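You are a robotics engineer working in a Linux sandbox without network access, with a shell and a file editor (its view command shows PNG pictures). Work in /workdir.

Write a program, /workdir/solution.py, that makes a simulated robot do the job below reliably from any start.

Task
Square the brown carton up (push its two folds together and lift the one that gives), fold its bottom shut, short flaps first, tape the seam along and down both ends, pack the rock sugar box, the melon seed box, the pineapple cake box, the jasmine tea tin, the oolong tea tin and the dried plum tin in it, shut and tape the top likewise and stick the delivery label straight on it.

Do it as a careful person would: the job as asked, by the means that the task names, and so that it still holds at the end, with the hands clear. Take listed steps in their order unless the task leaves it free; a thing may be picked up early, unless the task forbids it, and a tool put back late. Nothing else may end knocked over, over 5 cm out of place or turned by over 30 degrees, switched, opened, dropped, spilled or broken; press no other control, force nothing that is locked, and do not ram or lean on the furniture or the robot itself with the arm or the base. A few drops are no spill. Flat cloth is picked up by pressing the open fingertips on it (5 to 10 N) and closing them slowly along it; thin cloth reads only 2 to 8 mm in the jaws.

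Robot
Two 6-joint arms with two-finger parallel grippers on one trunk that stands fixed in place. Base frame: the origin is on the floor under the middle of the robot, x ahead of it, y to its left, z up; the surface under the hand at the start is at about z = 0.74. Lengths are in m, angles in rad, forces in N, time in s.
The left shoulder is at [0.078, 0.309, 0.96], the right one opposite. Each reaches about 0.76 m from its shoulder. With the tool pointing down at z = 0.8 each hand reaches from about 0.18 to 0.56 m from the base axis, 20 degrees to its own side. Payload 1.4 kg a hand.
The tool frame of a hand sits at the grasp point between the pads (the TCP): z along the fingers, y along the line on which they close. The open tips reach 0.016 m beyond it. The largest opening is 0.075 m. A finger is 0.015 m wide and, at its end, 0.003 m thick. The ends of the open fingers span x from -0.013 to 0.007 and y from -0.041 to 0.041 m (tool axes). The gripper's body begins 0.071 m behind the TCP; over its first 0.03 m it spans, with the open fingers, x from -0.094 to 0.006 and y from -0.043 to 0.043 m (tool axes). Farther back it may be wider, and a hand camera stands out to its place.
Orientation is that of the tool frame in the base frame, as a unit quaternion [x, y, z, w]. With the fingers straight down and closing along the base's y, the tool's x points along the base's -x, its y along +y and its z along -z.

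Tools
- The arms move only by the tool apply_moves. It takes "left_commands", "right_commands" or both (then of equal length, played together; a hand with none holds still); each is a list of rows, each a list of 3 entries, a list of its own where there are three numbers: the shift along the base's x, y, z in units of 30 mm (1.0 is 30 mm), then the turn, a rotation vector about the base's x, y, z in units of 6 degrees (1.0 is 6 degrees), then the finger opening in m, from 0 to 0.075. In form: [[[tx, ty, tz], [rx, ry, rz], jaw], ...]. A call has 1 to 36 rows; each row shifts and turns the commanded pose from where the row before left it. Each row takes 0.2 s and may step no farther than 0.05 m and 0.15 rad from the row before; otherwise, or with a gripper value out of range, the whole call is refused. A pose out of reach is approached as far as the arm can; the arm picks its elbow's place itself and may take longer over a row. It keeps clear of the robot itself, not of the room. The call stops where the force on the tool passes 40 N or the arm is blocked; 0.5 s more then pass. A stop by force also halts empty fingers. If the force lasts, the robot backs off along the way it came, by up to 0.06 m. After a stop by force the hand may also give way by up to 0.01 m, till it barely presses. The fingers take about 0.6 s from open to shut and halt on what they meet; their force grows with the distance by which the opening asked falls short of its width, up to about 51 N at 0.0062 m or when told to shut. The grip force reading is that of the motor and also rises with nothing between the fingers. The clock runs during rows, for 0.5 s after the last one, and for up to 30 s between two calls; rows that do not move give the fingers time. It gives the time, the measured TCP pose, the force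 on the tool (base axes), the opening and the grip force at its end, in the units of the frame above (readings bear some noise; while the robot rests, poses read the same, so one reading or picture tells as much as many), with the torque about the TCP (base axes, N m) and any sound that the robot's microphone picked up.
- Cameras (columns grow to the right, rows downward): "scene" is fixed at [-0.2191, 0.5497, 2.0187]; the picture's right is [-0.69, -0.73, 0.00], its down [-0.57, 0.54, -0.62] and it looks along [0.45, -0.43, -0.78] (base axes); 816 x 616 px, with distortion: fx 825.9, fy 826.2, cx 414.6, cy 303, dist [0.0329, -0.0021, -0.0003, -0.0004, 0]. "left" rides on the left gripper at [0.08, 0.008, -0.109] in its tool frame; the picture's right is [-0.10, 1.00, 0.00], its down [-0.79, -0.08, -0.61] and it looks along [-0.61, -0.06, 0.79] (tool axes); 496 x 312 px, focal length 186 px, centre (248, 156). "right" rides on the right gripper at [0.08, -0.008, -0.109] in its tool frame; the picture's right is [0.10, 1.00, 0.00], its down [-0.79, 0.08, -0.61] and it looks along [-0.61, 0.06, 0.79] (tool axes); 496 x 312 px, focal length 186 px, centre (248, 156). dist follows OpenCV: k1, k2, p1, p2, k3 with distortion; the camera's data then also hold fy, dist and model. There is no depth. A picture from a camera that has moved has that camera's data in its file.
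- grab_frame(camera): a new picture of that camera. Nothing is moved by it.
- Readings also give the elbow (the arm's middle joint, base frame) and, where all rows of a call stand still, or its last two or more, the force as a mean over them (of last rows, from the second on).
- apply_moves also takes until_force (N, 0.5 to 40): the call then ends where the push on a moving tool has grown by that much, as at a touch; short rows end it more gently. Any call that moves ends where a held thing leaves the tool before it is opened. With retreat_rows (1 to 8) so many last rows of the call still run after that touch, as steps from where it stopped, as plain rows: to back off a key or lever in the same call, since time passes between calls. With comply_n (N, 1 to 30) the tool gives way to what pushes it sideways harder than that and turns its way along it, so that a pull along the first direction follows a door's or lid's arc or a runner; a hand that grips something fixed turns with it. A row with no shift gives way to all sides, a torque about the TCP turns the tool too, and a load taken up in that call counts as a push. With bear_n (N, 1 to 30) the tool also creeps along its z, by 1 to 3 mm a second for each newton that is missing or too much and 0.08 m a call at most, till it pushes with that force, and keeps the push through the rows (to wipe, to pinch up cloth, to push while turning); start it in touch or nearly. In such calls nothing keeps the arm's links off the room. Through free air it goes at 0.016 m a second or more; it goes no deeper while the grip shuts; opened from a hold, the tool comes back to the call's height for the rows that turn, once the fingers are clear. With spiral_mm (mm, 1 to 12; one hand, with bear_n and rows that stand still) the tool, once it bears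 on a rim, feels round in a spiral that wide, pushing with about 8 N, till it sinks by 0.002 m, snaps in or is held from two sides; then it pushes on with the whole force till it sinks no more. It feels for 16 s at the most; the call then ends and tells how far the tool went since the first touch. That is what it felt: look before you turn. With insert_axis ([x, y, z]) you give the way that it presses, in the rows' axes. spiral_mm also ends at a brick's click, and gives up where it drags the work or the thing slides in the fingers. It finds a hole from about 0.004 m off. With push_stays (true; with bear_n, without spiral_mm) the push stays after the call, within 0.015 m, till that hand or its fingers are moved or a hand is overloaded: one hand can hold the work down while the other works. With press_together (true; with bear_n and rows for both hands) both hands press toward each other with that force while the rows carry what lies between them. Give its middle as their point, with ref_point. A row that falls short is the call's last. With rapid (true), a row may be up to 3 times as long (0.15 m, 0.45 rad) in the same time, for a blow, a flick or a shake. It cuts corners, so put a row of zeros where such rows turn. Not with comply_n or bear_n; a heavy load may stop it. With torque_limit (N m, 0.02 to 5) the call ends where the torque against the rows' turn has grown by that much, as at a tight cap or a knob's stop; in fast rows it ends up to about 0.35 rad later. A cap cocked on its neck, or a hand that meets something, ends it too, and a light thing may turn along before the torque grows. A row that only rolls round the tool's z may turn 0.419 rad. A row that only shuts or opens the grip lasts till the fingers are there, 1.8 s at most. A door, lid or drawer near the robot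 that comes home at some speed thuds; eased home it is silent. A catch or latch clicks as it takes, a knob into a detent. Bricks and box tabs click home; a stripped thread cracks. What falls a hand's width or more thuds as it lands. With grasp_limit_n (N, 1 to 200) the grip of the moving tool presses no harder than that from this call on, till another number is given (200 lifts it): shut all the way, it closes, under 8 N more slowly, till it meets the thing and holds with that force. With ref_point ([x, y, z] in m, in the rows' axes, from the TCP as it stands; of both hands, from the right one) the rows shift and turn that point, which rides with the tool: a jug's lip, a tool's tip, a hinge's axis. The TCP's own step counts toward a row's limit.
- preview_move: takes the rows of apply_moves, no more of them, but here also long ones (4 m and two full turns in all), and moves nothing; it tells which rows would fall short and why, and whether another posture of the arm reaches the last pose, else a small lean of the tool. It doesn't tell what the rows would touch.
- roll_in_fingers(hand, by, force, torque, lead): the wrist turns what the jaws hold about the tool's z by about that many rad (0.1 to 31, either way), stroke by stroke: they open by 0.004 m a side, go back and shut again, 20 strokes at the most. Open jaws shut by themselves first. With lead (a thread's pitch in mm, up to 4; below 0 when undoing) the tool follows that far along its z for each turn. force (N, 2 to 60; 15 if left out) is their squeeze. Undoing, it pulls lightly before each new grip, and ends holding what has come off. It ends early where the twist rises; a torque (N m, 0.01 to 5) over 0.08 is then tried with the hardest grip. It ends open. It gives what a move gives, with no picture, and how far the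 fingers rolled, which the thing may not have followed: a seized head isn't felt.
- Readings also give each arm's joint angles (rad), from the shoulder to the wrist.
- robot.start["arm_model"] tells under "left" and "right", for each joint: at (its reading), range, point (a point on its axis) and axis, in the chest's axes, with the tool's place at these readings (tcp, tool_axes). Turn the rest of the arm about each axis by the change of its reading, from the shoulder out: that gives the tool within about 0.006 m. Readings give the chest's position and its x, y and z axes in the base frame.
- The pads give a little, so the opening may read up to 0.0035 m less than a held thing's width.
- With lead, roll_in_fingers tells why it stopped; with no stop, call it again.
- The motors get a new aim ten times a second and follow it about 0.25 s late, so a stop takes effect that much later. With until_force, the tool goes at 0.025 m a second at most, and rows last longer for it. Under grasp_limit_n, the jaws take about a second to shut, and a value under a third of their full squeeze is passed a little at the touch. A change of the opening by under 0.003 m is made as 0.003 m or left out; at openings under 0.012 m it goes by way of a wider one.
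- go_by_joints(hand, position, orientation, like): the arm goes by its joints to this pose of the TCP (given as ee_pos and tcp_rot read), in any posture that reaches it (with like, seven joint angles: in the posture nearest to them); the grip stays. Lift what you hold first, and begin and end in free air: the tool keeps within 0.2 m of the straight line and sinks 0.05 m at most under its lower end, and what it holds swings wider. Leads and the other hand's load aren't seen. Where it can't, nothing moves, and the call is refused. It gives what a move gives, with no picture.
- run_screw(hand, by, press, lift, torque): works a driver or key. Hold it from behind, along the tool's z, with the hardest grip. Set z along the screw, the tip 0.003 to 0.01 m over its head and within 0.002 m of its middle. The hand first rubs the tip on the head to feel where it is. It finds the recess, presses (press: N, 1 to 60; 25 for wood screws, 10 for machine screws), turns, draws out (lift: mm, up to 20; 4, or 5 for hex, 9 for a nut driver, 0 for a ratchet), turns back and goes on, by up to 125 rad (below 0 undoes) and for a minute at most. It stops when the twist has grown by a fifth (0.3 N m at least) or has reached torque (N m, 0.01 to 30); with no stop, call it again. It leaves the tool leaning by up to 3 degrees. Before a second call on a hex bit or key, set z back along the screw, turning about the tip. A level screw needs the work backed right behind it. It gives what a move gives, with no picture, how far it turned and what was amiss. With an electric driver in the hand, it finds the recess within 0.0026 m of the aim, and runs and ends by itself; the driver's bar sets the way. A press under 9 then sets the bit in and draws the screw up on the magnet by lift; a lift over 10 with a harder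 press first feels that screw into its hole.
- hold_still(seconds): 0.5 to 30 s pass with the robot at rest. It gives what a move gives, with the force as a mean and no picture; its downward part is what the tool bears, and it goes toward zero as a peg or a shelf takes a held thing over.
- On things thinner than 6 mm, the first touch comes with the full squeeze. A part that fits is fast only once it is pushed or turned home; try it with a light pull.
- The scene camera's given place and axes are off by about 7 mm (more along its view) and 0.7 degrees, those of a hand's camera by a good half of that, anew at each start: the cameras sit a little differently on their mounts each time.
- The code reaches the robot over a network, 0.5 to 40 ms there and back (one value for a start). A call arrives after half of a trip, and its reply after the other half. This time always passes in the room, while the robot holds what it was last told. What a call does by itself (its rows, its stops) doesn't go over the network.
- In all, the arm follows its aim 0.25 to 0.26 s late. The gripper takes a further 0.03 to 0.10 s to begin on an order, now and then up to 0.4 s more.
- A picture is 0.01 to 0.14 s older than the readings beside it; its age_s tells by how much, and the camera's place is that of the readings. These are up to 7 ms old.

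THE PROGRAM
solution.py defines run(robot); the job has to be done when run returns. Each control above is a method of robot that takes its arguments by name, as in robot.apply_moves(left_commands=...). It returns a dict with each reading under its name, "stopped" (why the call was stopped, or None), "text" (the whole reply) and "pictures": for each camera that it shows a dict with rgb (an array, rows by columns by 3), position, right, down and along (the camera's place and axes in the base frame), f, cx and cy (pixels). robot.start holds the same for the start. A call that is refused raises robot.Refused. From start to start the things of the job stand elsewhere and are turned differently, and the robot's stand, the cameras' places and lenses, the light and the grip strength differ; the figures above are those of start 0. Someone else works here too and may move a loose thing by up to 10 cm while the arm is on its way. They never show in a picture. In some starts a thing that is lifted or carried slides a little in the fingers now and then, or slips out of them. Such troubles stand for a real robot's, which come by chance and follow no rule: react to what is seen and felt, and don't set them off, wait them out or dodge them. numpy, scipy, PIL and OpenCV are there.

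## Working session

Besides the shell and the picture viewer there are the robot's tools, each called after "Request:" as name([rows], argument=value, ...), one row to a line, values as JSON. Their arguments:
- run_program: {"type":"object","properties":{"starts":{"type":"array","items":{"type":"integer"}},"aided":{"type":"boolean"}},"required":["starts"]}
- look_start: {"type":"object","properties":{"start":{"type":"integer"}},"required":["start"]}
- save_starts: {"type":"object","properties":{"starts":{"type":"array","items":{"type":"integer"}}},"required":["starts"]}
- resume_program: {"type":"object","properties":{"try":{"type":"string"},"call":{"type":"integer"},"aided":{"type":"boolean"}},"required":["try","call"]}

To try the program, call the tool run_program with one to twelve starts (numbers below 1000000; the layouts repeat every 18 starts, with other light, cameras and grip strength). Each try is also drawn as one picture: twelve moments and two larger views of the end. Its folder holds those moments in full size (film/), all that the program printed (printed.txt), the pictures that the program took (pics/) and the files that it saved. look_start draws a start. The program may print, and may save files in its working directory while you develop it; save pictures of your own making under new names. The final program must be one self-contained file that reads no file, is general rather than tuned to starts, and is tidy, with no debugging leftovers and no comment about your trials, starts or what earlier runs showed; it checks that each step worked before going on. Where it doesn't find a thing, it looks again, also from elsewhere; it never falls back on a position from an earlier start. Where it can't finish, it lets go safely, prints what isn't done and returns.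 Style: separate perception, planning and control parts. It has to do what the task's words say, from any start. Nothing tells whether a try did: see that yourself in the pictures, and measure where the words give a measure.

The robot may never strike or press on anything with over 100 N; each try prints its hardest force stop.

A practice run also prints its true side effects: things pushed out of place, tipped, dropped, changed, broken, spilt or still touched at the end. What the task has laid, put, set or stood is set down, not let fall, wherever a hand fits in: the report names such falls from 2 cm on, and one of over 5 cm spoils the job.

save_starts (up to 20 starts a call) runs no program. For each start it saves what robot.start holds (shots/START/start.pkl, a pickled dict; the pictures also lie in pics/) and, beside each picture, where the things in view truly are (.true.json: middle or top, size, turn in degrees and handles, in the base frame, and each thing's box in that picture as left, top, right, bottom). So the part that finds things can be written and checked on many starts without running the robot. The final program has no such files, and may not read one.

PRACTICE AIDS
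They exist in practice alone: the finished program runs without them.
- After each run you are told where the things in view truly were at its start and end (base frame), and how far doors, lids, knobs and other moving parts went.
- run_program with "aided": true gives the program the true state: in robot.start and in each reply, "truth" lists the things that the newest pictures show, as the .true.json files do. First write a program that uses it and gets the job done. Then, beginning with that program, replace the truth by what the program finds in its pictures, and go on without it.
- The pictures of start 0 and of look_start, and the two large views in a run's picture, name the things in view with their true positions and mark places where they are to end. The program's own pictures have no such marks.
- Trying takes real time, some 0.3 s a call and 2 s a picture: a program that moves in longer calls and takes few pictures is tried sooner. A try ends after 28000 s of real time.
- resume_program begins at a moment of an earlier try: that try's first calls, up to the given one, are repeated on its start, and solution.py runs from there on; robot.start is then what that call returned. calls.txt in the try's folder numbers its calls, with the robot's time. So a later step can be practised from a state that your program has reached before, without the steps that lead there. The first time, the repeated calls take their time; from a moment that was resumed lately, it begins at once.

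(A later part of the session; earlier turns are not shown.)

```bash
cd /workdir; ls -R runs | head -40; cat runs/002_start0/calls.txt; cut -c1-400 runs/002_start0/printed.txt | head -150
```

```text
runs:
002_start0

runs/002_start0:
calls.txt
film
film.png
pics
printed.txt
solution.py

runs/002_start0/film:
00_0s.png
01_0s.png
02_0s.png
03_2s.png
04_2s.png
05_2s.png
06_2s.png
07_2s.png
08_2s.png
09_6s.png
10_6s.png
11_6s.png

runs/002_start0/pics:
000_left.json
000_left.png
000_right.json
000_right.png
000_scene.json
000_scene.png
002_scene.json
002_scene.png
004_right.json
004_right.png
1 2.1 s apply_moves
2 2.1 s grab_frame
3 4.2 s apply_moves
4 4.3 s grab_frame
5 4.3 s preview_move
6 5.8 s hold_still
/workdir/runs/002_start0 ['.link', 'solution.py', 'printed.txt', 'pics']
['Refused', 'start']
dict_keys(['stopped', 'text', 'clock', 'left_ee_pos', 'left_tcp_rot', 'left_ft_force', 'left_ft_torque', 'left_width', 'left_gripper_force', 'left_joint angles', 'left_elbow', 'right_ee_pos', 'right_tcp_rot', 'right_ft_force', 'right_ft_torque', 'right_width', 'right_gripper_force', 'right_joint angles', 'right_elbow', 'chest position', 'chest axes', 'truth', 'pictures', 'arm_model'])
{'name': 'brown carton', 'centre': [0.411, -0.158, 0.742], 'size': [0.22, 0.101, 0.004], 'yaw': -86.0, 'tilt': 0, 'foot_top_z': [0.74, 0.743]}
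{'name': 'rock sugar box', 'centre': [0.603, 0.145, 0.758], 'size': [0.048, 0.066, 0.036], 'yaw': 8.0, 'tilt': 0, 'foot_top_z': [0.74, 0.776]}
{'name': 'brown carton inside', 'top': [0.366, -0.162, 0.818], 'size': [0.208, 0.138], 'yaw': -86.0}
{'name': 'melon seed box', 'centre': [0.45, 0.15, 0.759], 'size': [0.05, 0.068, 0.038], 'yaw': 157.0, 'tilt': 0, 'foot_top_z': [0.74, 0.778]}
{'name': 'pineapple cake box', 'centre': [0.66, -0.007, 0.755], 'size': [0.05, 0.062, 0.03], 'yaw': -118.0, 'tilt': 0, 'foot_top_z': [0.74, 0.77]}
{'name': 'jasmine tea tin', 'centre': [0.34, 0.171, 0.76], 'size': [0.052, 0.052, 0.04], 'yaw': -101.0, 'tilt': 0, 'foot_top_z': [0.74, 0.78]}
{'name': 'oolong tea tin', 'centre': [0.47, 0.046, 0.76], 'size': [0.052, 0.052, 0.04], 'yaw': 104.0, 'tilt': 0, 'foot_top_z': [0.74, 0.78]}
{'name': 'dried plum tin', 'centre': [0.544, 0.015, 0.757], 'size': [0.05, 0.05, 0.034], 'yaw': -81.0, 'tilt': 0, 'foot_top_z': [0.74, 0.774]}
{'name': 'delivery label', 'centre': [0.629, -0.14, 0.815], 'size': [0.076, 0.114, 0.0], 'yaw': -90.0, 'tilt': 0, 'foot_top_z': [0.814, 0.816]}
{'name': 'brown carton front bottom flap', 'centre': [0.322, -0.165, 0.742], 'handles': [[0.29, -0.132, 0.742]], 'moves': 'turns', 'axis': [-0.07, 1.0, 0.0], 'pivot': [0.36, -0.162, 0.742], 'now': 0.0, 'shut_open': [90.0, 0.0]}
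{'name': 'brown carton left bottom flap', 'centre': [0.324, -0.13, 0.748], 'handles': [[0.296, -0.156, 0.749]], 'moves': 'turns', 'axis': [0.07, -1.0, 0.03], 'pivot': [0.362, -0.127, 0.748], 'now': 0.0, 'shut_open': [90.0, 0.0]}
{'name': 'brown carton back bottom flap', 'centre': [0.333, -0.314, 0.751], 'handles': [[0.306, -0.352, 0.751]], 'moves': 'turns', 'axis': [0.07, -1.0, 0.0], 'pivot': [0.371, -0.312, 0.751], 'now': 0.0, 'shut_open': [90.0, 0.0]}
{'name': 'brown carton left wall', 'centre': [0.408, -0.123, 0.748], 'moves': 'turns', 'axis': [-1.0, -0.07, 0.0], 'pivot': [0.414, -0.198, 0.749], 'now': 2.0, 'shut_open': [90.0, 0.0]}
{'name': 'brown carton back wall', 'centre': [0.422, -0.308, 0.751], 'moves': 'turns', 'axis': [-1.0, -0.07, 0.0], 'pivot': [0.43, -0.418, 0.749], 'now': 178.0, 'shut_open': [90.0, 0.0]}
{'name': 'brown carton front top flap', 'centre': [0.5, -0.152, 0.742], 'handles': [[0.529, -0.15, 0.742]], 'moves': 'turns', 'axis': [0.07, -1.0, 0.0], 'pivot': [0.461, -0.155, 0.742], 'now': 0.0, 'shut_open': [90.0, 0.0]}
{'name': 'brown carton left top flap', 'centre': [0.493, -0.117, 0.748], 'handles': [[0.523, -0.115, 0.748]], 'moves': 'turns', 'axis': [-0.07, 1.0, -0.03], 'pivot': [0.455, -0.12, 0.748], 'now': 0.0, 'shut_open': [90.0, 0.0]}
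0.8170411586761475 clock: 2.1
left_ee_pos: [0.2789, 0.4382, 0.9539]
left_tcp_rot: [-0.001, 1.0, 0.005, -0.004]
left_ft_force: [0.0, 0.4, 0.2]
left_ft_torque: [0.01, -0.04, 0.0]
left_width: 0.075
left_gripper_force: 0.2
left_joint angles: [-0.478, 0.101, 0.0, 1.824, 1.218, 1.583, -0.476]
left_elbow: [0.1012, 0.3211, 1.223]
right_ee_pos: [0.3366, -0.4408, 1.0228]
right_tcp_rot: [0.0, 1.0, -0.005, 0.003]
right_ft_force: [-1.3, 0.3, -1.4]
right_ft_torque: [-0.01, 0.01, 0.0]
right_width: 0.075
right_gripper_force: 0.0
right_joint angles: [-0.41, 0.312, 0.0, 1.29, 1.529, 1.578, -0.41]
right_elbow: [0.153, -0.3398, 1.2111]
right hand out of reach, approached as far as the arm can: row 8 (row 8: joint 4 at its end (1 is at the shoulder); short by 0.007 m and 0.0 rad)
right joints allow a turn about the tool's z of: [2.618, -1.571]
chest position: [-0.0001, 0.0, 0.9598]
chest axes: [[1.0, 0.0, 0.0], [0.0, 1.0, 0.0], [0.0, 0.0, 1.0]] dict_keys(['stopped', 'text', 'clock', 'left_ee_pos', 'left_tcp_rot', 'left_ft_force', 'left_ft_torque', 'left_width', 'left_gripper_force', 'left_joint angles', 'left_elbow', 'right_ee_pos', 'right_tcp_rot', 'right_ft_force', 'right_ft_torque', 'right_width', 'right_gripper_force', 'right_joint angles', 'right_elbow', 'right hand out
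0.8615870475769043 taken dict_keys(['stopped', 'text', 'taken', 'truth', 'pictures']) dict_keys(['scene'])
{'name': 'brown carton', 'centre': [0.411, -0.158, 0.742], 'size': [0.22, 0.101, 0.004], 'yaw': -86.0, 'tilt': 0, 'foot_top_z': [0.74, 0.743]}
{'name': 'rock sugar box', 'centre': [0.603, 0.145, 0.758], 'size': [0.048, 0.066, 0.036], 'yaw': 8.0, 'tilt': 0, 'foot_top_z': [0.74, 0.776]}
{'name': 'brown carton inside', 'top': [0.366, -0.162, 0.818], 'size': [0.208, 0.138], 'yaw': -86.0}
{'name': 'melon seed box', 'centre': [0.45, 0.15, 0.759], 'size': [0.05, 0.068, 0.038], 'yaw': 157.0, 'tilt': 0, 'foot_top_z': [0.74, 0.778]}
{'name': 'pineapple cake box', 'centre': [0.66, -0.007, 0.755], 'size': [0.05, 0.062, 0.03], 'yaw': -118.0, 'tilt': 0, 'foot_top_z': [0.74, 0.77]}
{'name': 'jasmine tea tin', 'centre': [0.34, 0.171, 0.76], 'size': [0.052, 0.052, 0.04], 'yaw': -101.0, 'tilt': 0, 'foot_top_z': [0.74, 0.78]}
{'name': 'oolong tea tin', 'centre': [0.47, 0.046, 0.76], 'size': [0.052, 0.052, 0.04], 'yaw': 104.0, 'tilt': 0, 'foot_top_z': [0.74, 0.78]}
{'name': 'dried plum tin', 'centre': [0.544, 0.015, 0.757], 'size': [0.05, 0.05, 0.034], 'yaw': -81.0, 'tilt': 0, 'foot_top_z': [0.74, 0.774]}
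{'name': 'delivery label', 'centre': [0.629, -0.14, 0.815], 'size': [0.076, 0.114, 0.0], 'yaw': -90.0, 'tilt': 0, 'foot_top_z': [0.814, 0.816]}
{'name': 'brown carton back bottom flap', 'centre': [0.333, -0.314, 0.751], 'handles': [[0.306, -0.352, 0.751]], 'moves': 'turns', 'axis': [0.07, -1.0, 0.0], 'pivot': [0.371, -0.312, 0.751], 'now': 0.0, 'shut_open': [90.0, 0.0]}
{'name': 'brown carton back wall', 'centre': [0.422, -0.308, 0.751], 'moves': 'turns', 'axis': [-1.0, -0.07, 0.0], 'pivot': [0.43, -0.418, 0.749], 'now': 178.0, 'shut_open': [90.0, 0.0]}
{'name': 'red tape gun', 'centre': [0.433, -0.603, 0.769], 'size': [0.307, 0.125, 0.058], 'yaw': 5.0, 'tilt': 0, 'foot_top_z': [0.74, 0.798], 'handles': [[0.341, -0.628, 0.769]]}
{'name': 'brown carton back top flap', 'centre': [0.511, -0.301, 0.751], 'handles': [[0.54, -0.299, 0.751]], 'moves': 'turns', 'axis': [-0.07, 1.0, 0.0], 'pivot': [0.472, -0.304, 0.751], 'now': 0.0, 'shut_open': [90.0, 0.0]}
{'name': 'brown carton front bottom flap', 'centre': [0.322, -0.165, 0.742], 'handles': [[0.29, -0.132, 0.742]], 'moves': 'turns', 'axis': [-0.07, 1.0, 0.0], 'pivot': [0.36, -0.162, 0.742], 'now': 0.0, 'shut_open': [90.0, 0.0]}
{'name': 'brown carton left bottom flap', 'centre': [0.324, -0.13, 0.748], 'handles': [[0.296, -0.156, 0.749]], 'moves': 'turns', 'axis': [0.07, -1.0, 0.03], 'pivot': [0.362, -0.127, 0.748], 'now': 0.0, 'shut_open': [90.0, 0.0]}
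{'name': 'brown carton left wall', 'centre': [0.408, -0.123, 0.748], 'moves': 'turns', 'axis': [-1.0, -0.07, 0.0], 'pivot': [0.414, -0.198, 0.749], 'now': 2.0, 'shut_open': [90.0, 0.0]}
0.7369139194488525 clock: 4.2
left_ee_pos: [0.2789, 0.4382, 0.9539]
left_tcp_rot: [-0.001, 1.0, 0.005, -0.004]
left_ft_force: [0.6, 0.4, -0.2]
left_ft_torque: [0.0, -0.01, 0.01]
left_width: 0.075
left_gripper_force: 0.0
left_joint angles: [-0.478, 0.101, 0.0, 1.824, 1.218, 1.583, -0.476]
left_elbow: [0.1012, 0.3211, 1.223]
right_ee_pos: [0.4497, -0.5067, 0.9342]
right_tcp_rot: [0.0, 1.0, -0.005, 0.008]
right_ft_force: [2.6, -1.4, 0.8]
right_ft_torque: [0.0, -0.01, 0.01]
right_width: 0.075
right_gripper_force: 0.1
right_joint angles: [-0.445, 0.92, 0.0, 0.672, 1.532, 1.573, -0.443]
right_elbow: [0.268, -0.399, 1.1201]
right hand out of reach, approached as far as the arm can: row 8 (row 8: joint 4 at its end (1 is at the shoulder); short by 0.01 m and 0.0 rad)
right joints allow a turn about the tool's z of: [0.175, -1.571]
chest position: [-0.0001, 0.0, 0.9598]
chest axes: [[1.0, 0.0, 0.0], [0.0, 1.0, 0.0], [0.0, 0.0, 1.0]] dict_keys(['stopped', 'text', 'clock', 'left_ee_pos', 'left_tcp_rot', 'left_ft_force', 'left_ft_torque', 'left_width', 'left_gripper_force', 'left_joint angles', 'left_elbow', 'right_ee_pos', 'right_tcp_rot', 'right_ft_force', 'right_ft_torque', 'right_width', 'right_gripper_force', 'right_joint angles', 'right_elbow', 'right hand out
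{'name': 'brown carton', 'centre': [0.411, -0.158, 0.742], 'size': [0.22, 0.101, 0.004], 'yaw': -86.0, 'tilt': 0, 'foot_top_z': [0.74, 0.743]}
{'name': 'rock sugar box', 'centre': [0.603, 0.145, 0.758], 'size': [0.048, 0.066, 0.036], 'yaw': 8.0, 'tilt': 0, 'foot_top_z': [0.74, 0.776]}
{'name': 'brown carton inside', 'top': [0.366, -0.162, 0.818], 'size': [0.208, 0.138], 'yaw': -86.0}
{'name': 'melon seed box', 'centre': [0.45, 0.15, 0.759], 'size': [0.05, 0.068, 0.038], 'yaw': 157.0, 'tilt': 0, 'foot_top_z': [0.74, 0.778]}
{'name': 'pineapple cake box', 'centre': [0.66, -0.007, 0.755], 'size': [0.05, 0.062, 0.03], 'yaw': -118.0, 'tilt': 0, 'foot_top_z': [0.74, 0.77]}
{'name': 'jasmine tea tin', 'centre': [0.34, 0.171, 0.76], 'size': [0.052, 0.052, 0.04], 'yaw': -101.0, 'tilt': 0, 'foot_top_z': [0.74, 0.78]}
{'name': 'oolong tea tin', 'centre': [0.47, 0.046, 0.76], 'size': [0.052, 0.052, 0.04], 'yaw': 104.0, 'tilt': 0, 'foot_top_z': [0.74, 0.78]}
{'name': 'dried plum tin', 'centre': [0.544, 0.015, 0.757], 'size': [0.05, 0.05, 0.034], 'yaw': -81.0, 'tilt': 0, 'foot_top_z': [0.74, 0.774]}
{'name': 'delivery label', 'centre': [0.629, -0.14, 0.815], 'size': [0.076, 0.114, 0.0], 'yaw': -90.0, 'tilt': 0, 'foot_top_z': [0.814, 0.816]}
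{'name': 'red tape gun', 'centre': [0.433, -0.603, 0.769], 'size': [0.307, 0.125, 0.058], 'yaw': 5.0, 'tilt': 0, 'foot_top_z': [0.74, 0.798], 'handles': [[0.341, -0.628, 0.769]]}
{'name': 'brown carton right wall', 'centre': [0.425, -0.343, 0.744], 'moves': 'turns', 'axis': [-1.0, -0.07, 0.0], 'pivot': [0.419, -0.268, 0.743], 'now': 2.0, 'shut_open': [90.0, 0.0]}
{'name': 'brown carton back wall', 'centre': [0.422, -0.308, 0.751], 'moves': 'turns', 'axis': [-1.0, -0.07, 0.0], 'pivot': [0.43, -0.418, 0.749], 'now': 178.0, 'shut_open': [90.0, 0.0]}
{'name': 'brown carton back top flap', 'centre': [0.511, -0.301, 0.751], 'handles': [[0.54, -0.299, 0.751]], 'moves': 'turns', 'axis': [-0.07, 1.0, 0.0], 'pivot': [0.472, -0.304, 0.751], 'now': 0.0, 'shut_open': [90.0, 0.0]}
{'name': 'brown carton back bottom flap', 'centre': [0.333, -0.314, 0.751], 'handles': [[0.306, -0.352, 0.751]], 'moves': 'turns', 'axis': [0.07, -1.0, 0.0], 'pivot': [0.371, -0.312, 0.751], 'now': 0.0, 'shut_open': [90.0, 0.0]}
{'name': 'long post', 'centre': [0.469, -0.821, 0.827], 'size': [0.016, 0.016, 0.162], 'yaw': 90.0, 'tilt': 0, 'foot_top_z': [0.746, 0.908]}
{'name': 'long post', 'centre': [0.419, -0.821, 0.827], 'size': [0.016, 0.016, 0.162], 'yaw': 90.0, 'tilt': 0, 'foot_top_z': [0.746, 0.908]}
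0.08364033699035645 {'stopped': None, 'text': 'right hand would fall short: row 1, 2, 3 (row 1: joint 4 at its end (1 is at the shoulder); short by 0.148 m and 0.0 rad; no clear posture reaches the last pose from here)', 'right hand would fall short': 'row 1, 2, 3 (row 1: joint 4 at its end (1 is at the shoulder); short by 0.148 m and 0.0 rad; no clear posture reaches the last pose from here)', 't
0.4670290946960449 clock: 5.8
left_ee_pos: [0.2789, 0.4382, 0.9539]
left_tcp_rot: [-0.001, 1.0, 0.005, -0.004]
left_ft_force: [0.5, 0.1, 0.1]
left_mean force: [0.13, -0.06, -0.16]
left_ft_torque: [0.01, 0.01, 0.02]
left_width: 0.075
left_gripper_force: 0.1
left_joint angles: [-0.478, 0.101, 0.0, 1.824, 1.218, 1.583, -0.476]
left_elbow: [0.1012, 0.3211, 1.223]
right_ee_pos: [0.4486, -0.5073, 0.9323]
right_tcp_rot: [0.001, 1.0, -0.004, 0.005]
right_ft_force: [0.5, -0.9, 0.1]
right_mean force: [1.11, -0.3, 0.38]
right_ft_torque: [-0.03, 0.03, 0.0]
right_width: 0.075
right_gripper_force: 0.0
right_joint angles: [-0.447, 0.92, 0.0, 0.679, 1.529, 1.574, -0.445]
right_elbow: [0.268, -0.399, 1.1201]
chest position: [-0.0001, 0.0, 0.9598]
chest axes: [[1.0, 0.0, 0.0], [0.0, 1.0, 0.0], [0.0, 0.0, 1.0]]
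```

View /workdir/runs/002_start0/film.png

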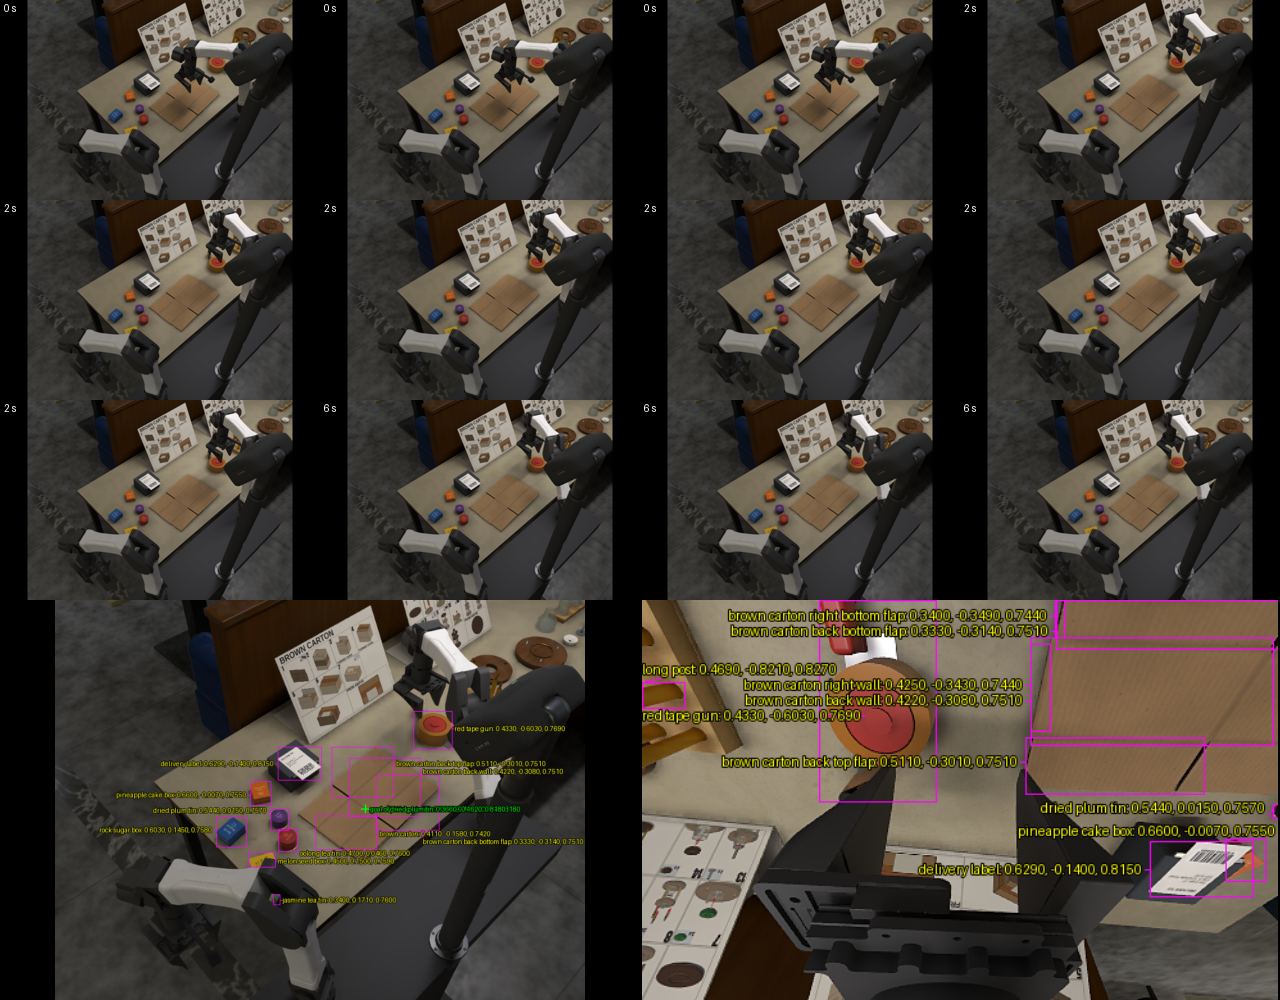

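```bash
cd /workdir; mkdir -p dev; cat > dev/k0.py <<'E'
import pickle, numpy as np
from scipy.spatial.transform import Rotation as Rot
np.set_printoptions(precision=4,suppress=True)
def fk(m,q,chest):
    p=np.array(m['tcp']); R=np.array(m['tool_axes']).T
    pts=[]
    for i in range(6,-1,-1):
        a=np.array(m['axis'][i]); 
        if not a.any(): continue
        r=Rot.from_rotvec(a/np.linalg.norm(a)*(q[i]-m['at'][i])).as_matrix(); c=np.array(m['point'][i])
        p=c+r@(p-c); R=r@R
        pts=[c+r@(x-c) for x in pts]; pts.insert(0,c)
    return p+chest,R,np.array(pts)+chest
for s in [0,1,5,10]:
    d=pickle.load(open(f'shots/{s}/start.pkl','rb'))
    for h in ['left','right']:
        m=d['arm_model'][h]
        p,R,pts=fk(m,[0,0,0,np.pi/2,0,np.pi/2,0],np.array(d['chest position']))
        print(s,h,p,R.ravel(), d['chest position']); 
        if s<2: print(pts)
d=pickle.load(open(f'shots/0/start.pkl','rb'))
p,R,_=fk(d['arm_model']['right'],[-0.447, 0.92, 0.0, 0.679, 1.529, 1.574, -0.445],np.array(d['chest position'])); print(p,Rot.from_matrix(R).as_quat())
p,R,_=fk(d['arm_model']['right'],[-0.41, 0.312, 0.0, 1.29, 1.529, 1.578, -0.41],np.array(d['chest position'])); print(p,Rot.from_matrix(R).as_quat())
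E
python3 dev/k0.py
```

```text
0 left [0.5653 0.2999 1.2399] [ 0.0001  0.0001  1.      0.0001  1.     -0.0001 -1.      0.      0.0002] [-0.0001, 0.0, 0.9598]
[[0.0599 0.3    0.9189]
 [0.0799 0.3    0.9598]
 [0.0799 0.2999 1.2238]
 [0.3249 0.3    1.2839]
 [0.3989 0.2999 1.3234]
 [0.4342 0.3    1.2839]]
0 right [ 0.5652 -0.3     1.2397] [ 0.     -0.0002  1.      0.0001  1.      0.0002 -1.      0.      0.    ] [-0.0001, 0.0, 0.9598]
[[ 0.0599 -0.3     0.9189]
 [ 0.0799 -0.2999  0.9598]
 [ 0.0799 -0.3     1.2238]
 [ 0.3249 -0.3     1.2838]
 [ 0.3989 -0.3     1.3233]
 [ 0.4342 -0.3     1.2838]]
1 left [0.5655 0.2998 1.2399] [-0.      0.      1.     -0.0001  1.     -0.     -1.     -0.0001 -0.    ] [0.0002, -0.0001, 0.9599]
[[0.0602 0.2999 0.919 ]
 [0.0802 0.2998 0.9599]
 [0.0803 0.2999 1.2239]
 [0.3252 0.2999 1.2839]
 [0.3992 0.2999 1.3235]
 [0.4345 0.2999 1.2839]]
1 right [ 0.5654 -0.3001  1.24  ] [ 0.0001 -0.      1.      0.      1.      0.     -1.      0.      0.0001] [0.0002, -0.0001, 0.9599]
[[ 0.0602 -0.3001  0.919 ]
 [ 0.0802 -0.3001  0.9599]
 [ 0.0802 -0.3001  1.2238]
 [ 0.3251 -0.3001  1.2839]
 [ 0.3992 -0.3001  1.3235]
 [ 0.4344 -0.3001  1.284 ]]
5 left [0.5654 0.3002 1.2399] [ 0.0001  0.      1.0001  0.0001  1.      0.     -1.      0.      0.0001] [0.0001, 0.0001, 0.9599]
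5 right [ 0.5653 -0.2999  1.2399] [ 0.     -0.      1.      0.      1.      0.0001 -1.     -0.      0.    ] [0.0001, 0.0001, 0.9599]
10 left [0.5652 0.3    1.24  ] [-0.0001  0.      1.     -0.      1.     -0.     -1.     -0.     -0.0001] [-0.0001, -0.0, 0.96]
10 right [ 0.5652 -0.3     1.24  ] [ 0.0001  0.0001  1.     -0.0001  1.     -0.0001 -1.     -0.      0.0001] [-0.0001, -0.0, 0.96]
[ 0.4485 -0.5078  0.9321] [ 0.001   1.     -0.0043  0.0055]
[ 0.3367 -0.4407  1.0228] [ 0.      1.     -0.0054  0.0035]
```

```bash
cd /workdir; cat > dev/lib.py <<'E'
import numpy as np, time, cv2
from scipy.spatial.transform import Rotation as Rot
np.set_printoptions(precision=4,suppress=True,linewidth=160)
TABLE=0.74
X,Y,Z=np.eye(3)
rad=np.radians
def V(*a): return np.array(a,float)
def unit(v): v=np.asarray(v,float); return v/np.linalg.norm(v)
def rot(axis,ang): return Rot.from_rotvec(unit(axis)*ang).as_matrix()
def rotvec(R): return Rot.from_matrix(R).as_rotvec()
def frame(z,y):
    z=unit(z); y=unit(y-z*np.dot(y,z)); return np.column_stack([np.cross(y,z),y,z])
def aim(az,pitch,roll=0):
    """tool frame: fingers toward azimuth az, pitch below horizontal, rolled (degrees)"""
    az,pitch=rad(az),rad(pitch)
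    z=V(np.cos(az)*np.cos(pitch),np.sin(az)*np.cos(pitch),-np.sin(pitch))
    return frame(z,V(-np.sin(az),np.cos(az),0))@rot(Z,rad(roll))
LO=V(-2.583,-1.536,0.035,-1.536,0.035,-2.059); HI=V(3.019,2.059,3.054,1.536,3.107,2.059)
SIDE={'left':1,'right':-1}
R0=np.array([[0,0,1],[0,1,0],[-1,0,0.]])
def fk(hand,q,links=False):
    s=SIDE[hand]; b=V(0.06,0.3*s,0.96)
    A=rot(Z,-s*q[0]); sh=b+A@V(0.02,0,0)
    A=A@rot(Y,q[1]); el=sh+A@V(0,0,0.264)
    A=A@rot(Y,q[2]-np.pi/2); j4=el+A@V(0.245,0,0.06)
    A=A@rot(Y,q[3]); w=j4+A@V(0.074,0,0)
    A=A@rot(Z,s*(q[4]-np.pi/2))@rot(X,-s*q[5])
    R=A@R0; p=w+R@V(0.044,0,0.1664)
    return (p,R,np.array([sh,el,j4,w])) if links else (p,R)
L1,L2=0.264,np.hypot(0.245,0.06); BEND=np.arctan2(0.245,0.06)
def ik(hand,p,R):
    """joint angles and margin (rad; negative if not reachable)"""
    s=SIDE[hand]; w=p-R@V(0.044,0,0.1664)-V(0.06,0.3*s,0.96)
    az=np.arctan2(w[1],w[0]); A=rot(Z,az); z=A.T@R[:,2]
    yaw=np.arcsin(np.clip(z[1],-1,1)); best=None
    pitch=np.arctan2(-z[2],z[0])
    if pitch<-np.pi/2: pitch+=2*np.pi
    r=np.hypot(w[0],w[1])-0.02-0.074*np.cos(pitch); h=w[2]+0.074*np.sin(pitch)
    d=np.hypot(r,h); c=(d*d-L1*L1-L2*L2)/(2*L1*L2)
    e=np.arccos(np.clip(c,-1,1))
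    q2=np.arctan2(r,h)-np.arctan2(L2*np.sin(e),L1+L2*np.cos(e))
    q3=e-BEND+np.pi/2
    q4=pitch-q2-(q3-np.pi/2)
    B=(A@rot(Y,pitch)@rot(Z,yaw)).T@R@R0.T
    q=V(-s*az,q2,q3,q4,np.pi/2+s*yaw,-s*np.arctan2(B[2,1],B[1,1]))
    m=min((q-LO).min(),(HI-q).min(),(L1+L2-d)*10)
    return q,m
def q6(r,h): return np.delete(np.array(r[h+'_joint angles']),2)

class Bot:
    def __init__(s,robot,cmd=None):
        s.robot=robot; s.r=robot.start; s.cmd={}; s.jaw={}; s.truth={}
        for h in SIDE: s.cmd[h]=s.pose(h); s.jaw[h]=s.r[h+'_width']
        s.note(s.r)
    def note(s,r):
        for t in r.get('truth',[]): s.truth[t['name']]=t
    def pose(s,h): return np.array(s.r[h+'_ee_pos']),Rot.from_quat(s.r[h+'_tcp_rot']).as_matrix()
    def force(s,h): return np.array(s.r.get(h+'_mean force',s.r[h+'_ft_force']))
    def call(s,**k):
        s.r=s.robot.apply_moves(**k); s.note(s.r)
        extra=[l for l in s.r['text'].split('\n') if not l.startswith(('left_','right_','chest','clock')) and 'joints allow' not in l]
        if extra or s.r['stopped']: print('   !',s.r['clock'],s.r['stopped'],extra)
        return s.r
    def rows(s,h,path):
        p,R=s.cmd[h]; out=[]
        for (p2,R2,j) in path:
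            out.append([((p2-p)/0.03).tolist(),(np.degrees(rotvec(R2@R.T))/6).tolist(),float(np.clip(j,0,0.075))]); p,R=p2,R2
        return out
    def play(s,left=None,right=None,**k):
        paths={h:p for h,p in (('left',left),('right',right)) if p}
        n=max(len(p) for p in paths.values())
        for h in paths: paths[h]=paths[h]+[paths[h][-1]]*(n-len(paths[h]))
        for i in range(0,n,36):
            r=s.call(**{h+'_commands':s.rows(h,p[i:i+36]) for h,p in paths.items()},**k)
            short='out of reach' in r['text']
            for h,p in paths.items():
                e=p[i:i+36][-1]; s.cmd[h]=e[:2]; s.jaw[h]=e[2]
                if r['stopped'] or short: s.cmd[h]=s.pose(h)
            if r['stopped'] or short: return False
        return True
    def line(s,h,p=None,R=None,jaw=None,step=0.03,turn=0.12,start=None,n=None):
        p0,Ra=(start or s.cmd[h])[:2]; p=p0 if p is None else np.asarray(p,float); R=Ra if R is None else R
        jaw=(start[2] if start and len(start)>2 else s.jaw[h]) if jaw is None else jaw
        w=rotvec(R@Ra.T); n=n or max(1,int(np.ceil(max(np.linalg.norm(p-p0)/step,np.linalg.norm(w)/turn))))
        return [(p0+(p-p0)*t,Rot.from_rotvec(w*t).as_matrix()@Ra,jaw) for t in np.arange(1,n+1)/n]
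    def jline(s,h,p,R,jaw=None,start=None,step=0.04,turn=0.13):
        p0,Ra=(start or s.cmd[h])[:2]; jaw=s.jaw[h] if jaw is None else jaw
        qa,_=ik(h,p0,Ra); qb,m=ik(h,np.asarray(p,float),R)
        if m<0: print('  unreachable',h,p,qb,m)
        for n in range(1,200):
            P=[fk(h,qa+(qb-qa)*t) for t in np.arange(n+1)/n]
            if all(np.linalg.norm(a[0]-b[0])<step and np.linalg.norm(rotvec(a[1]@b[1].T))<turn for a,b in zip(P,P[1:])): break
        return [(a,b,jaw) for a,b in P[1:]]
    def go(s,h,p=None,R=None,jaw=None,step=0.03,turn=0.12,n=None,**k): return s.play(**{h:s.line(h,p,R,jaw,step,turn,n=n)},**k)
    def jgo(s,h,p,R,jaw=None): return s.play(**{h:s.jline(h,p,R,jaw)})
    def grab(s,c):
        r=s.robot.grab_frame(camera=c); s.note(r); s.last=r; return r['pictures'][c]
    def show(s,h,tag=''):
        p,R=s.pose(h); print(f"{tag} t={s.r['clock']} {h[0]} p={p} err={(p-s.cmd[h][0])*1000} rerr={np.degrees(rotvec(R@s.cmd[h][1].T)).round(1)} F={s.force(h)} T={s.r[h+'_ft_torque']} w={s.r[h+'_width']} g={s.r[h+'_gripper_force']}")
E
cat > dev/k1.py <<'E'
import sys; sys.path.insert(0,'/workdir/dev')
from lib import *
import pickle
from k0 import fk as fk0
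d=pickle.load(open('shots/0/start.pkl','rb'))
rng=np.random.default_rng(0)
for h in SIDE:
    for i in range(4):
        q=rng.uniform([-1,-.5,.5,-1,.5,-2],[1,1,2,1,2.5,2])
        p,R=fk(h,q); p0,R0_,_=fk0(d['arm_model'][h],np.insert(q,2,0),V(0,0,.96))
        print(h,np.abs(p-p0).max().round(4),np.abs(R-R0_).max().round(4),np.abs(ik(h,p,R)[0]-q).max().round(4))
E
python3 dev/k1.py | tail -8
```

```text
left 0.0002 0.0002 6.2832
left 0.0002 0.0002 0.0
left 0.0001 0.0001 0.0
left 0.0001 0.0001 6.2832
right 0.0001 0.0001 0.0
right 0.0 0.0002 0.0
right 0.0001 0.0001 0.0
right 0.0001 0.0001 0.0
```

```bash
cd /workdir; cat >> dev/lib.py <<'E'

CAM={'left':V(0.08,0.008,-0.109),'right':V(0.08,-0.008,-0.109)}
def view_pose(target,az,pitch,dist,off=20,roll=0):
    """tool pose with the camera at dist from target, which lies off degrees from the tool z"""
    R=aim(az,pitch,roll); d=R@V(-np.sin(rad(off)),0,np.cos(rad(off)))
    return np.asarray(target)-d*dist-R@V(0.08,0,-0.109),R
def save(name,pic,flip=False):
    im=pic['rgb'][:,:,::-1]
    cv2.imwrite(name+'.png',im[::-1,::-1] if flip else im)
E
cat > dev/mont.py <<'E'
import sys,cv2,numpy as np,glob
def mont(files,out,cols=3,scale=1.0,crop=None,gain=1.0):
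    ims=[]
    for f in files:
        im=cv2.imread(f)
        if ('left' in f.split('/')[-1] or 'right' in f.split('/')[-1]) and im.shape[0]==312: im=im[::-1,::-1]
        elif crop: im=im[crop[1]:crop[3],crop[0]:crop[2]]
        im=cv2.resize(im,None,fx=scale,fy=scale,interpolation=cv2.INTER_CUBIC if scale>1 else cv2.INTER_AREA)
        im=(255*(im/255.)**(1/gain)).astype(np.uint8).copy()
        cv2.putText(im,f.split('/')[-1][:-4],(3,14),0,0.5,(0,255,255),1); ims.append(im)
    H=max(i.shape[0] for i in ims); W=max(i.shape[1] for i in ims); cols=min(cols,len(ims))
    M=np.zeros((H*((len(ims)+cols-1)//cols),W*cols,3),np.uint8)
    for k,i in enumerate(ims): M[k//cols*H:k//cols*H+i.shape[0],k%cols*W:k%cols*W+i.shape[1]]=i
    cv2.imwrite(out,M)
if __name__=='__main__':
    import argparse
    a=argparse.ArgumentParser(); a.add_argument('files',nargs='+'); a.add_argument('-c',type=int,default=3); a.add_argument('-s',type=float,default=1); a.add_argument('-g',type=float,default=1.3); a.add_argument('-k',default=None); a.add_argument('-o',default='/workdir/v/a.png')
    a=a.parse_args(); mont(a.files,a.o,a.c,a.s,[int(x) for x in a.k.split(',')] if a.k else None,a.g)
E
cat > solution.py <<'E'
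import sys; sys.path.insert(0,'/workdir/dev')
from lib import *
def run(robot):
    b=Bot(robot)
    b.jgo('right',V(0.3,-0.5,0.97),aim(-20,80)); b.grab('right')
    g=b.truth['red tape gun']; print(g)
    c=V(*g['centre']); a=rad(g['yaw']); u=V(np.cos(a),np.sin(a),0); v=np.cross(Z,u)
    views=[(c,-30,80,0.25,0),(c+u*0.1,-25,70,0.2,0),(c+u*0.1,-70,55,0.2,0),(c+u*.1,-90,60,0.2,0),(c-u*0.05,-90,70,0.2,0),(c-u*0.08,-30,90,0.2,0),(c+u*0.1,30,60,0.22,0),(c,40,70,0.22,0)]
    for t,az,pi,d,ro in views:
        p,R=view_pose(t,az,pi,d,roll=ro); q,m=ik('right',p,R); print(p,q,round(m,2))
        if m<0: continue
        b.jgo('right',p,R); b.show('right'); b.grab('right')
    # the left hand looks at the right one
    b.play(right=b.jline('right',V(0.4,-0.1,0.9),aim(0,90)),left=b.jline('left',V(0.38,0.1,0.86),aim(-60,50)))
    b.grab('left'); b.grab('scene')
    b.go('right',jaw=0,n=4); b.grab('left'); b.grab('right')
    b.go('right',R=aim(80,90)); b.grab('left')
    b.show('right')
    for i in range(3):
        b.go('right',n=2); b.show('right')
    for i in range(6):
        b.go('right',b.cmd['right'][0]+V(0.001,0,0),n=1); b.show('right')
E
```

```text
(no output)
```

Request:
run_program(starts=[3], aided=true)

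```text
start 3: the program ran to its end; ended at 30 s after 31 calls; force stops 0; side effects: none; picture: runs/003_start3/film.png
truly, at the start (base frame, m): brown carton middle [0.397, -0.243, 0.742], turned -83.0 degrees; rock sugar box middle [0.328, 0.072, 0.758], turned -166.0 degrees; brown carton inside top [0.353, -0.249, 0.818], turned -83.0 degrees; melon seed box middle [0.606, 0.113, 0.759], turned 10.0 degrees; pineapple cake box middle [0.278, 0.156, 0.755], turned 96.0 degrees; jasmine tea tin middle [0.472, 0.11, 0.76], turned -86.0 degrees; oolong tea tin middle [0.4, -0.057, 0.76], turned 161.0 degrees; dried plum tin middle [0.507, 0.021, 0.757], turned -114.0 degrees; delivery label middle [0.669, -0.084, 0.815], turned -70.0 degrees; brown carton left bottom flap middle [0.308, -0.219, 0.748], turned to 0.0 degrees (shut 90.0, open 0.0); brown carton front bottom flap middle [0.309, -0.254, 0.742], turned to 0.0 degrees (shut 90.0, open 0.0); brown carton left wall middle [0.392, -0.209, 0.748], turned to 2.0 degrees (shut 90.0, open 0.0); brown carton back bottom flap middle [0.327, -0.403, 0.751], turned to 0.0 degrees (shut 90.0, open 0.0); brown carton left top flap middle [0.477, -0.198, 0.748], turned to 0.0 degrees (shut 90.0, open 0.0); brown carton front top flap middle [0.485, -0.233, 0.742], turned to 0.0 degrees (shut 90.0, open 0.0); brown carton back wall middle [0.415, -0.392, 0.751], turned to 178.0 degrees (shut 90.0, open 0.0)
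truly, at the end (base frame, m): brown carton middle [0.397, -0.243, 0.742], turned -83.0 degrees; rock sugar box middle [0.328, 0.072, 0.758], turned -166.0 degrees; brown carton inside top [0.353, -0.249, 0.818], turned -83.0 degrees; melon seed box middle [0.606, 0.113, 0.759], turned 10.0 degrees; pineapple cake box middle [0.278, 0.156, 0.755], turned 96.0 degrees; jasmine tea tin middle [0.472, 0.11, 0.76], turned -86.0 degrees; oolong tea tin middle [0.4, -0.057, 0.76], turned 161.0 degrees; dried plum tin middle [0.507, 0.021, 0.757], turned -114.0 degrees; delivery label middle [0.669, -0.084, 0.815], turned -70.0 degrees; brown carton left wall middle [0.392, -0.209, 0.748], turned to 2.0 degrees (shut 90.0, open 0.0); brown carton left top flap middle [0.477, -0.198, 0.748], turned to 0.0 degrees (shut 90.0, open 0.0); brown carton left bottom flap middle [0.308, -0.219, 0.748], turned to 0.0 degrees (shut 90.0, open 0.0); brown carton front top flap middle [0.485, -0.233, 0.742], turned to 0.0 degrees (shut 90.0, open 0.0); brown carton front bottom flap middle [0.309, -0.254, 0.742], turned to 0.0 degrees (shut 90.0, open 0.0); label feeder middle [0.693, -0.075, 0.777], turned -70.0 degrees; brown carton back wall middle [0.415, -0.392, 0.751], turned to 178.0 degrees (shut 90.0, open 0.0)
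truly, parts that move: brown carton left bottom flap turns from 90 (shut) to 0 (open) degrees: 0 at the start, 0 to 0 on the way, 0 at the end; brown carton front bottom flap turns from 90 (shut) to 0 (open) degrees: 0 at the start, 0 to 0 on the way, 0 at the end; brown carton left wall turns from 90 (shut) to 0 (open) degrees: 2 at the start, 2 to 2 on the way, 2 at the end; brown carton back bottom flap turns from 90 (shut) to 0 (open) degrees: 0 at the start, 0 to 0 on the way, 0 at the end; brown carton left top flap turns from 90 (shut) to 0 (open) degrees: 0 at the start, 0 to 0 on the way, 0 at the end; brown carton front top flap turns from 90 (shut) to 0 (open) degrees: 0 at the start, 0 to 0 on the way, 0 at the end; brown carton back wall turns from 90 (shut) to 0 (open) degrees: 178 at the start, 178 to 178 on the way, 178 at the end; brown carton back top flap turns from 90 (shut) to 0 (open) degrees: 0 at the start, 0 to 0 on the way, 0 at the end
2 -3.805   4.056 ] rerr=[ 0.1 -0.1 -0.1] F=[ 1.9 -0.7  0.3] T=[-0.02, 0.01, 0.01] w=0.075 g=0.0
[ 0.5364 -0.5534  0.8403] [-0.4088  0.8635  1.2     0.6296  2.0005  0.7135] 0.58
 t=7.2 r p=[ 0.5355 -0.5549  0.838 ] err=[-0.8656 -1.5207 -2.3138] rerr=[0.2 0.2 0.2] F=[-1.6 -0.9  0.2] T=[-0.01, -0.02, 0.04] w=0.075 g=0.1
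[ 0.5486 -0.5576  0.8432] [-0.4102  1.1893  0.53    1.196   2.0471  1.1054] 0.05
 t=8.4 r p=[ 0.5449 -0.5571  0.8406] err=[-3.7025  0.4731 -2.5608] rerr=[0.6 0.5 0.4] F=[-0.2  0.4  0.1] T=[0.04, 0.0, 0.01] w=0.075 g=0.0
[ 0.4187 -0.6459  0.8471] [-0.7443  0.8654  1.1079  0.9266  1.8251  0.7955] 0.48
 t=9.8 r p=[ 0.4191 -0.6465  0.8403] err=[ 0.4013 -0.6019 -6.844 ] rerr=[ 0.3  0.5 -0.2] F=[ 2.3 -2.8 -0.5] T=[0.0, -0.03, -0.04] w=0.075 g=0.0
[ 0.4028 -0.6828  0.8479] [-0.8159  1.3357  0.2402  1.5657  1.5708 -0.2923] -0.35
[ 0.5098 -0.6094  0.856 ] [-0.6796  1.1668  0.5217  1.2485  1.0854 -1.1524] 0.05
 t=13.8 r p=[ 0.5075 -0.6099  0.8554] err=[-2.3499 -0.5261 -0.6165] rerr=[-0.1  0.2 -0.5] F=[ 1.9 -2.5  0.4] T=[0.0, 0.03, -0.01] w=0.075 g=0.0
[ 0.4398 -0.6556  0.8625] [-0.7823  1.2813  0.2402  1.5873  1.2232 -1.4747] -0.05
 t=22.5 r p=[ 0.3999 -0.1016  0.8986] err=[-0.1 -1.6 -1.4] rerr=[-0.1  0.2 -0.6] F=[ 1.4  1.5 -0.6] T=[-0.01, -0.01, -0.02] w=0.0 g=33.9
 t=23.5 r p=[ 0.3998 -0.1016  0.8983] err=[-0.2 -1.6 -1.7] rerr=[-0.1  0.3 -0.6] F=[0.47 0.07 0.21] T=[0.01, -0.01, -0.02] w=0.0 g=33.3
 t=24.4 r p=[ 0.3998 -0.1015  0.8983] err=[-0.2 -1.5 -1.7] rerr=[-0.1  0.3 -0.6] F=[ 0.19  0.04 -0.31] T=[0.03, -0.02, -0.01] w=0.0 g=33.4
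 t=25.4 r p=[ 0.3998 -0.1015  0.8983] err=[-0.2 -1.5 -1.7] rerr=[-0.1  0.3 -0.6] F=[0.2  0.18 0.22] T=[-0.01, 0.02, 0.0] w=0.0 g=33.4
 t=26.1 r p=[ 0.3999 -0.1016  0.8983] err=[-1.1 -1.6 -1.7] rerr=[-0.1  0.3 -0.6] F=[-0.1  0.1 -0.3] T=[0.04, 0.0, -0.06] w=0.0 g=33.3
 t=26.8 r p=[ 0.4017 -0.1026  0.8997] err=[-0.3 -2.6 -0.3] rerr=[-0.1  0.2 -0.6] F=[1.2 0.2 0.3] T=[-0.01, -0.02, -0.01] w=0.0 g=33.1
 t=27.6 r p=[ 0.4014 -0.1019  0.8994] err=[-1.6 -1.9 -0.6] rerr=[-0.1  0.2 -0.4] F=[0.1 0.1 0. ] T=[0.0, -0.01, -0.01] w=0.0 g=33.7
 t=28.3 r p=[ 0.4027 -0.1009  0.9009] err=[-1.3 -0.9  0.9] rerr=[ 0.2 -0.  -0.3] F=[ 0.  -0.4 -0.5] T=[0.03, 0.02, 0.0] w=0.0 g=33.8
 t=29.1 r p=[ 0.4038 -0.1005  0.9011] err=[-1.2 -0.5  1.1] rerr=[ 0.2 -0.  -0.3] F=[-1.5  0.5 -0.2] T=[0.0, -0.01, -0.04] w=0.0 g=33.7
 t=29.8 r p=[ 0.4039 -0.1005  0.9011] err=[-2.1 -0.5  1.1] rerr=[ 0.1 -0.1 -0.3] F=[-0.4 -0.2 -0.1] T=[0.01, 0.04, 0.0] w=0.0 g=33.8
```

```bash
cd /workdir; head -4 runs/003_start3/printed.txt; python3 dev/mont.py $(ls runs/003_start3/pics/*_{right,left}.png | grep -v 000_) -c 3 -s 1.3
```

```text
{'name': 'red tape gun', 'centre': [0.462, -0.637, 0.769], 'size': [0.307, 0.125, 0.058], 'yaw': 30.0, 'tilt': 0, 'foot_top_z': [0.74, 0.798], 'handles': [[0.39, -0.699, 0.769]]}
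[ 0.4384 -0.6234  0.8921] [-0.702   1.075   0.5329  1.3619  1.54   -0.1758] 0.06
 t=4.0 r p=[ 0.4357 -0.6235  0.8979] err=[-2.6681 -0.1439  5.8458] rerr=[ 0.  -0.5  0.2] F=[-3.4  1.5  0. ] T=[0.02, -0.01, 0.03] w=0.075 g=0.1
[ 0.534  -0.5802  0.8471] [-0.5367  1.1241  0.6309  1.0391  1.5365 -0.0943] 0.1
```

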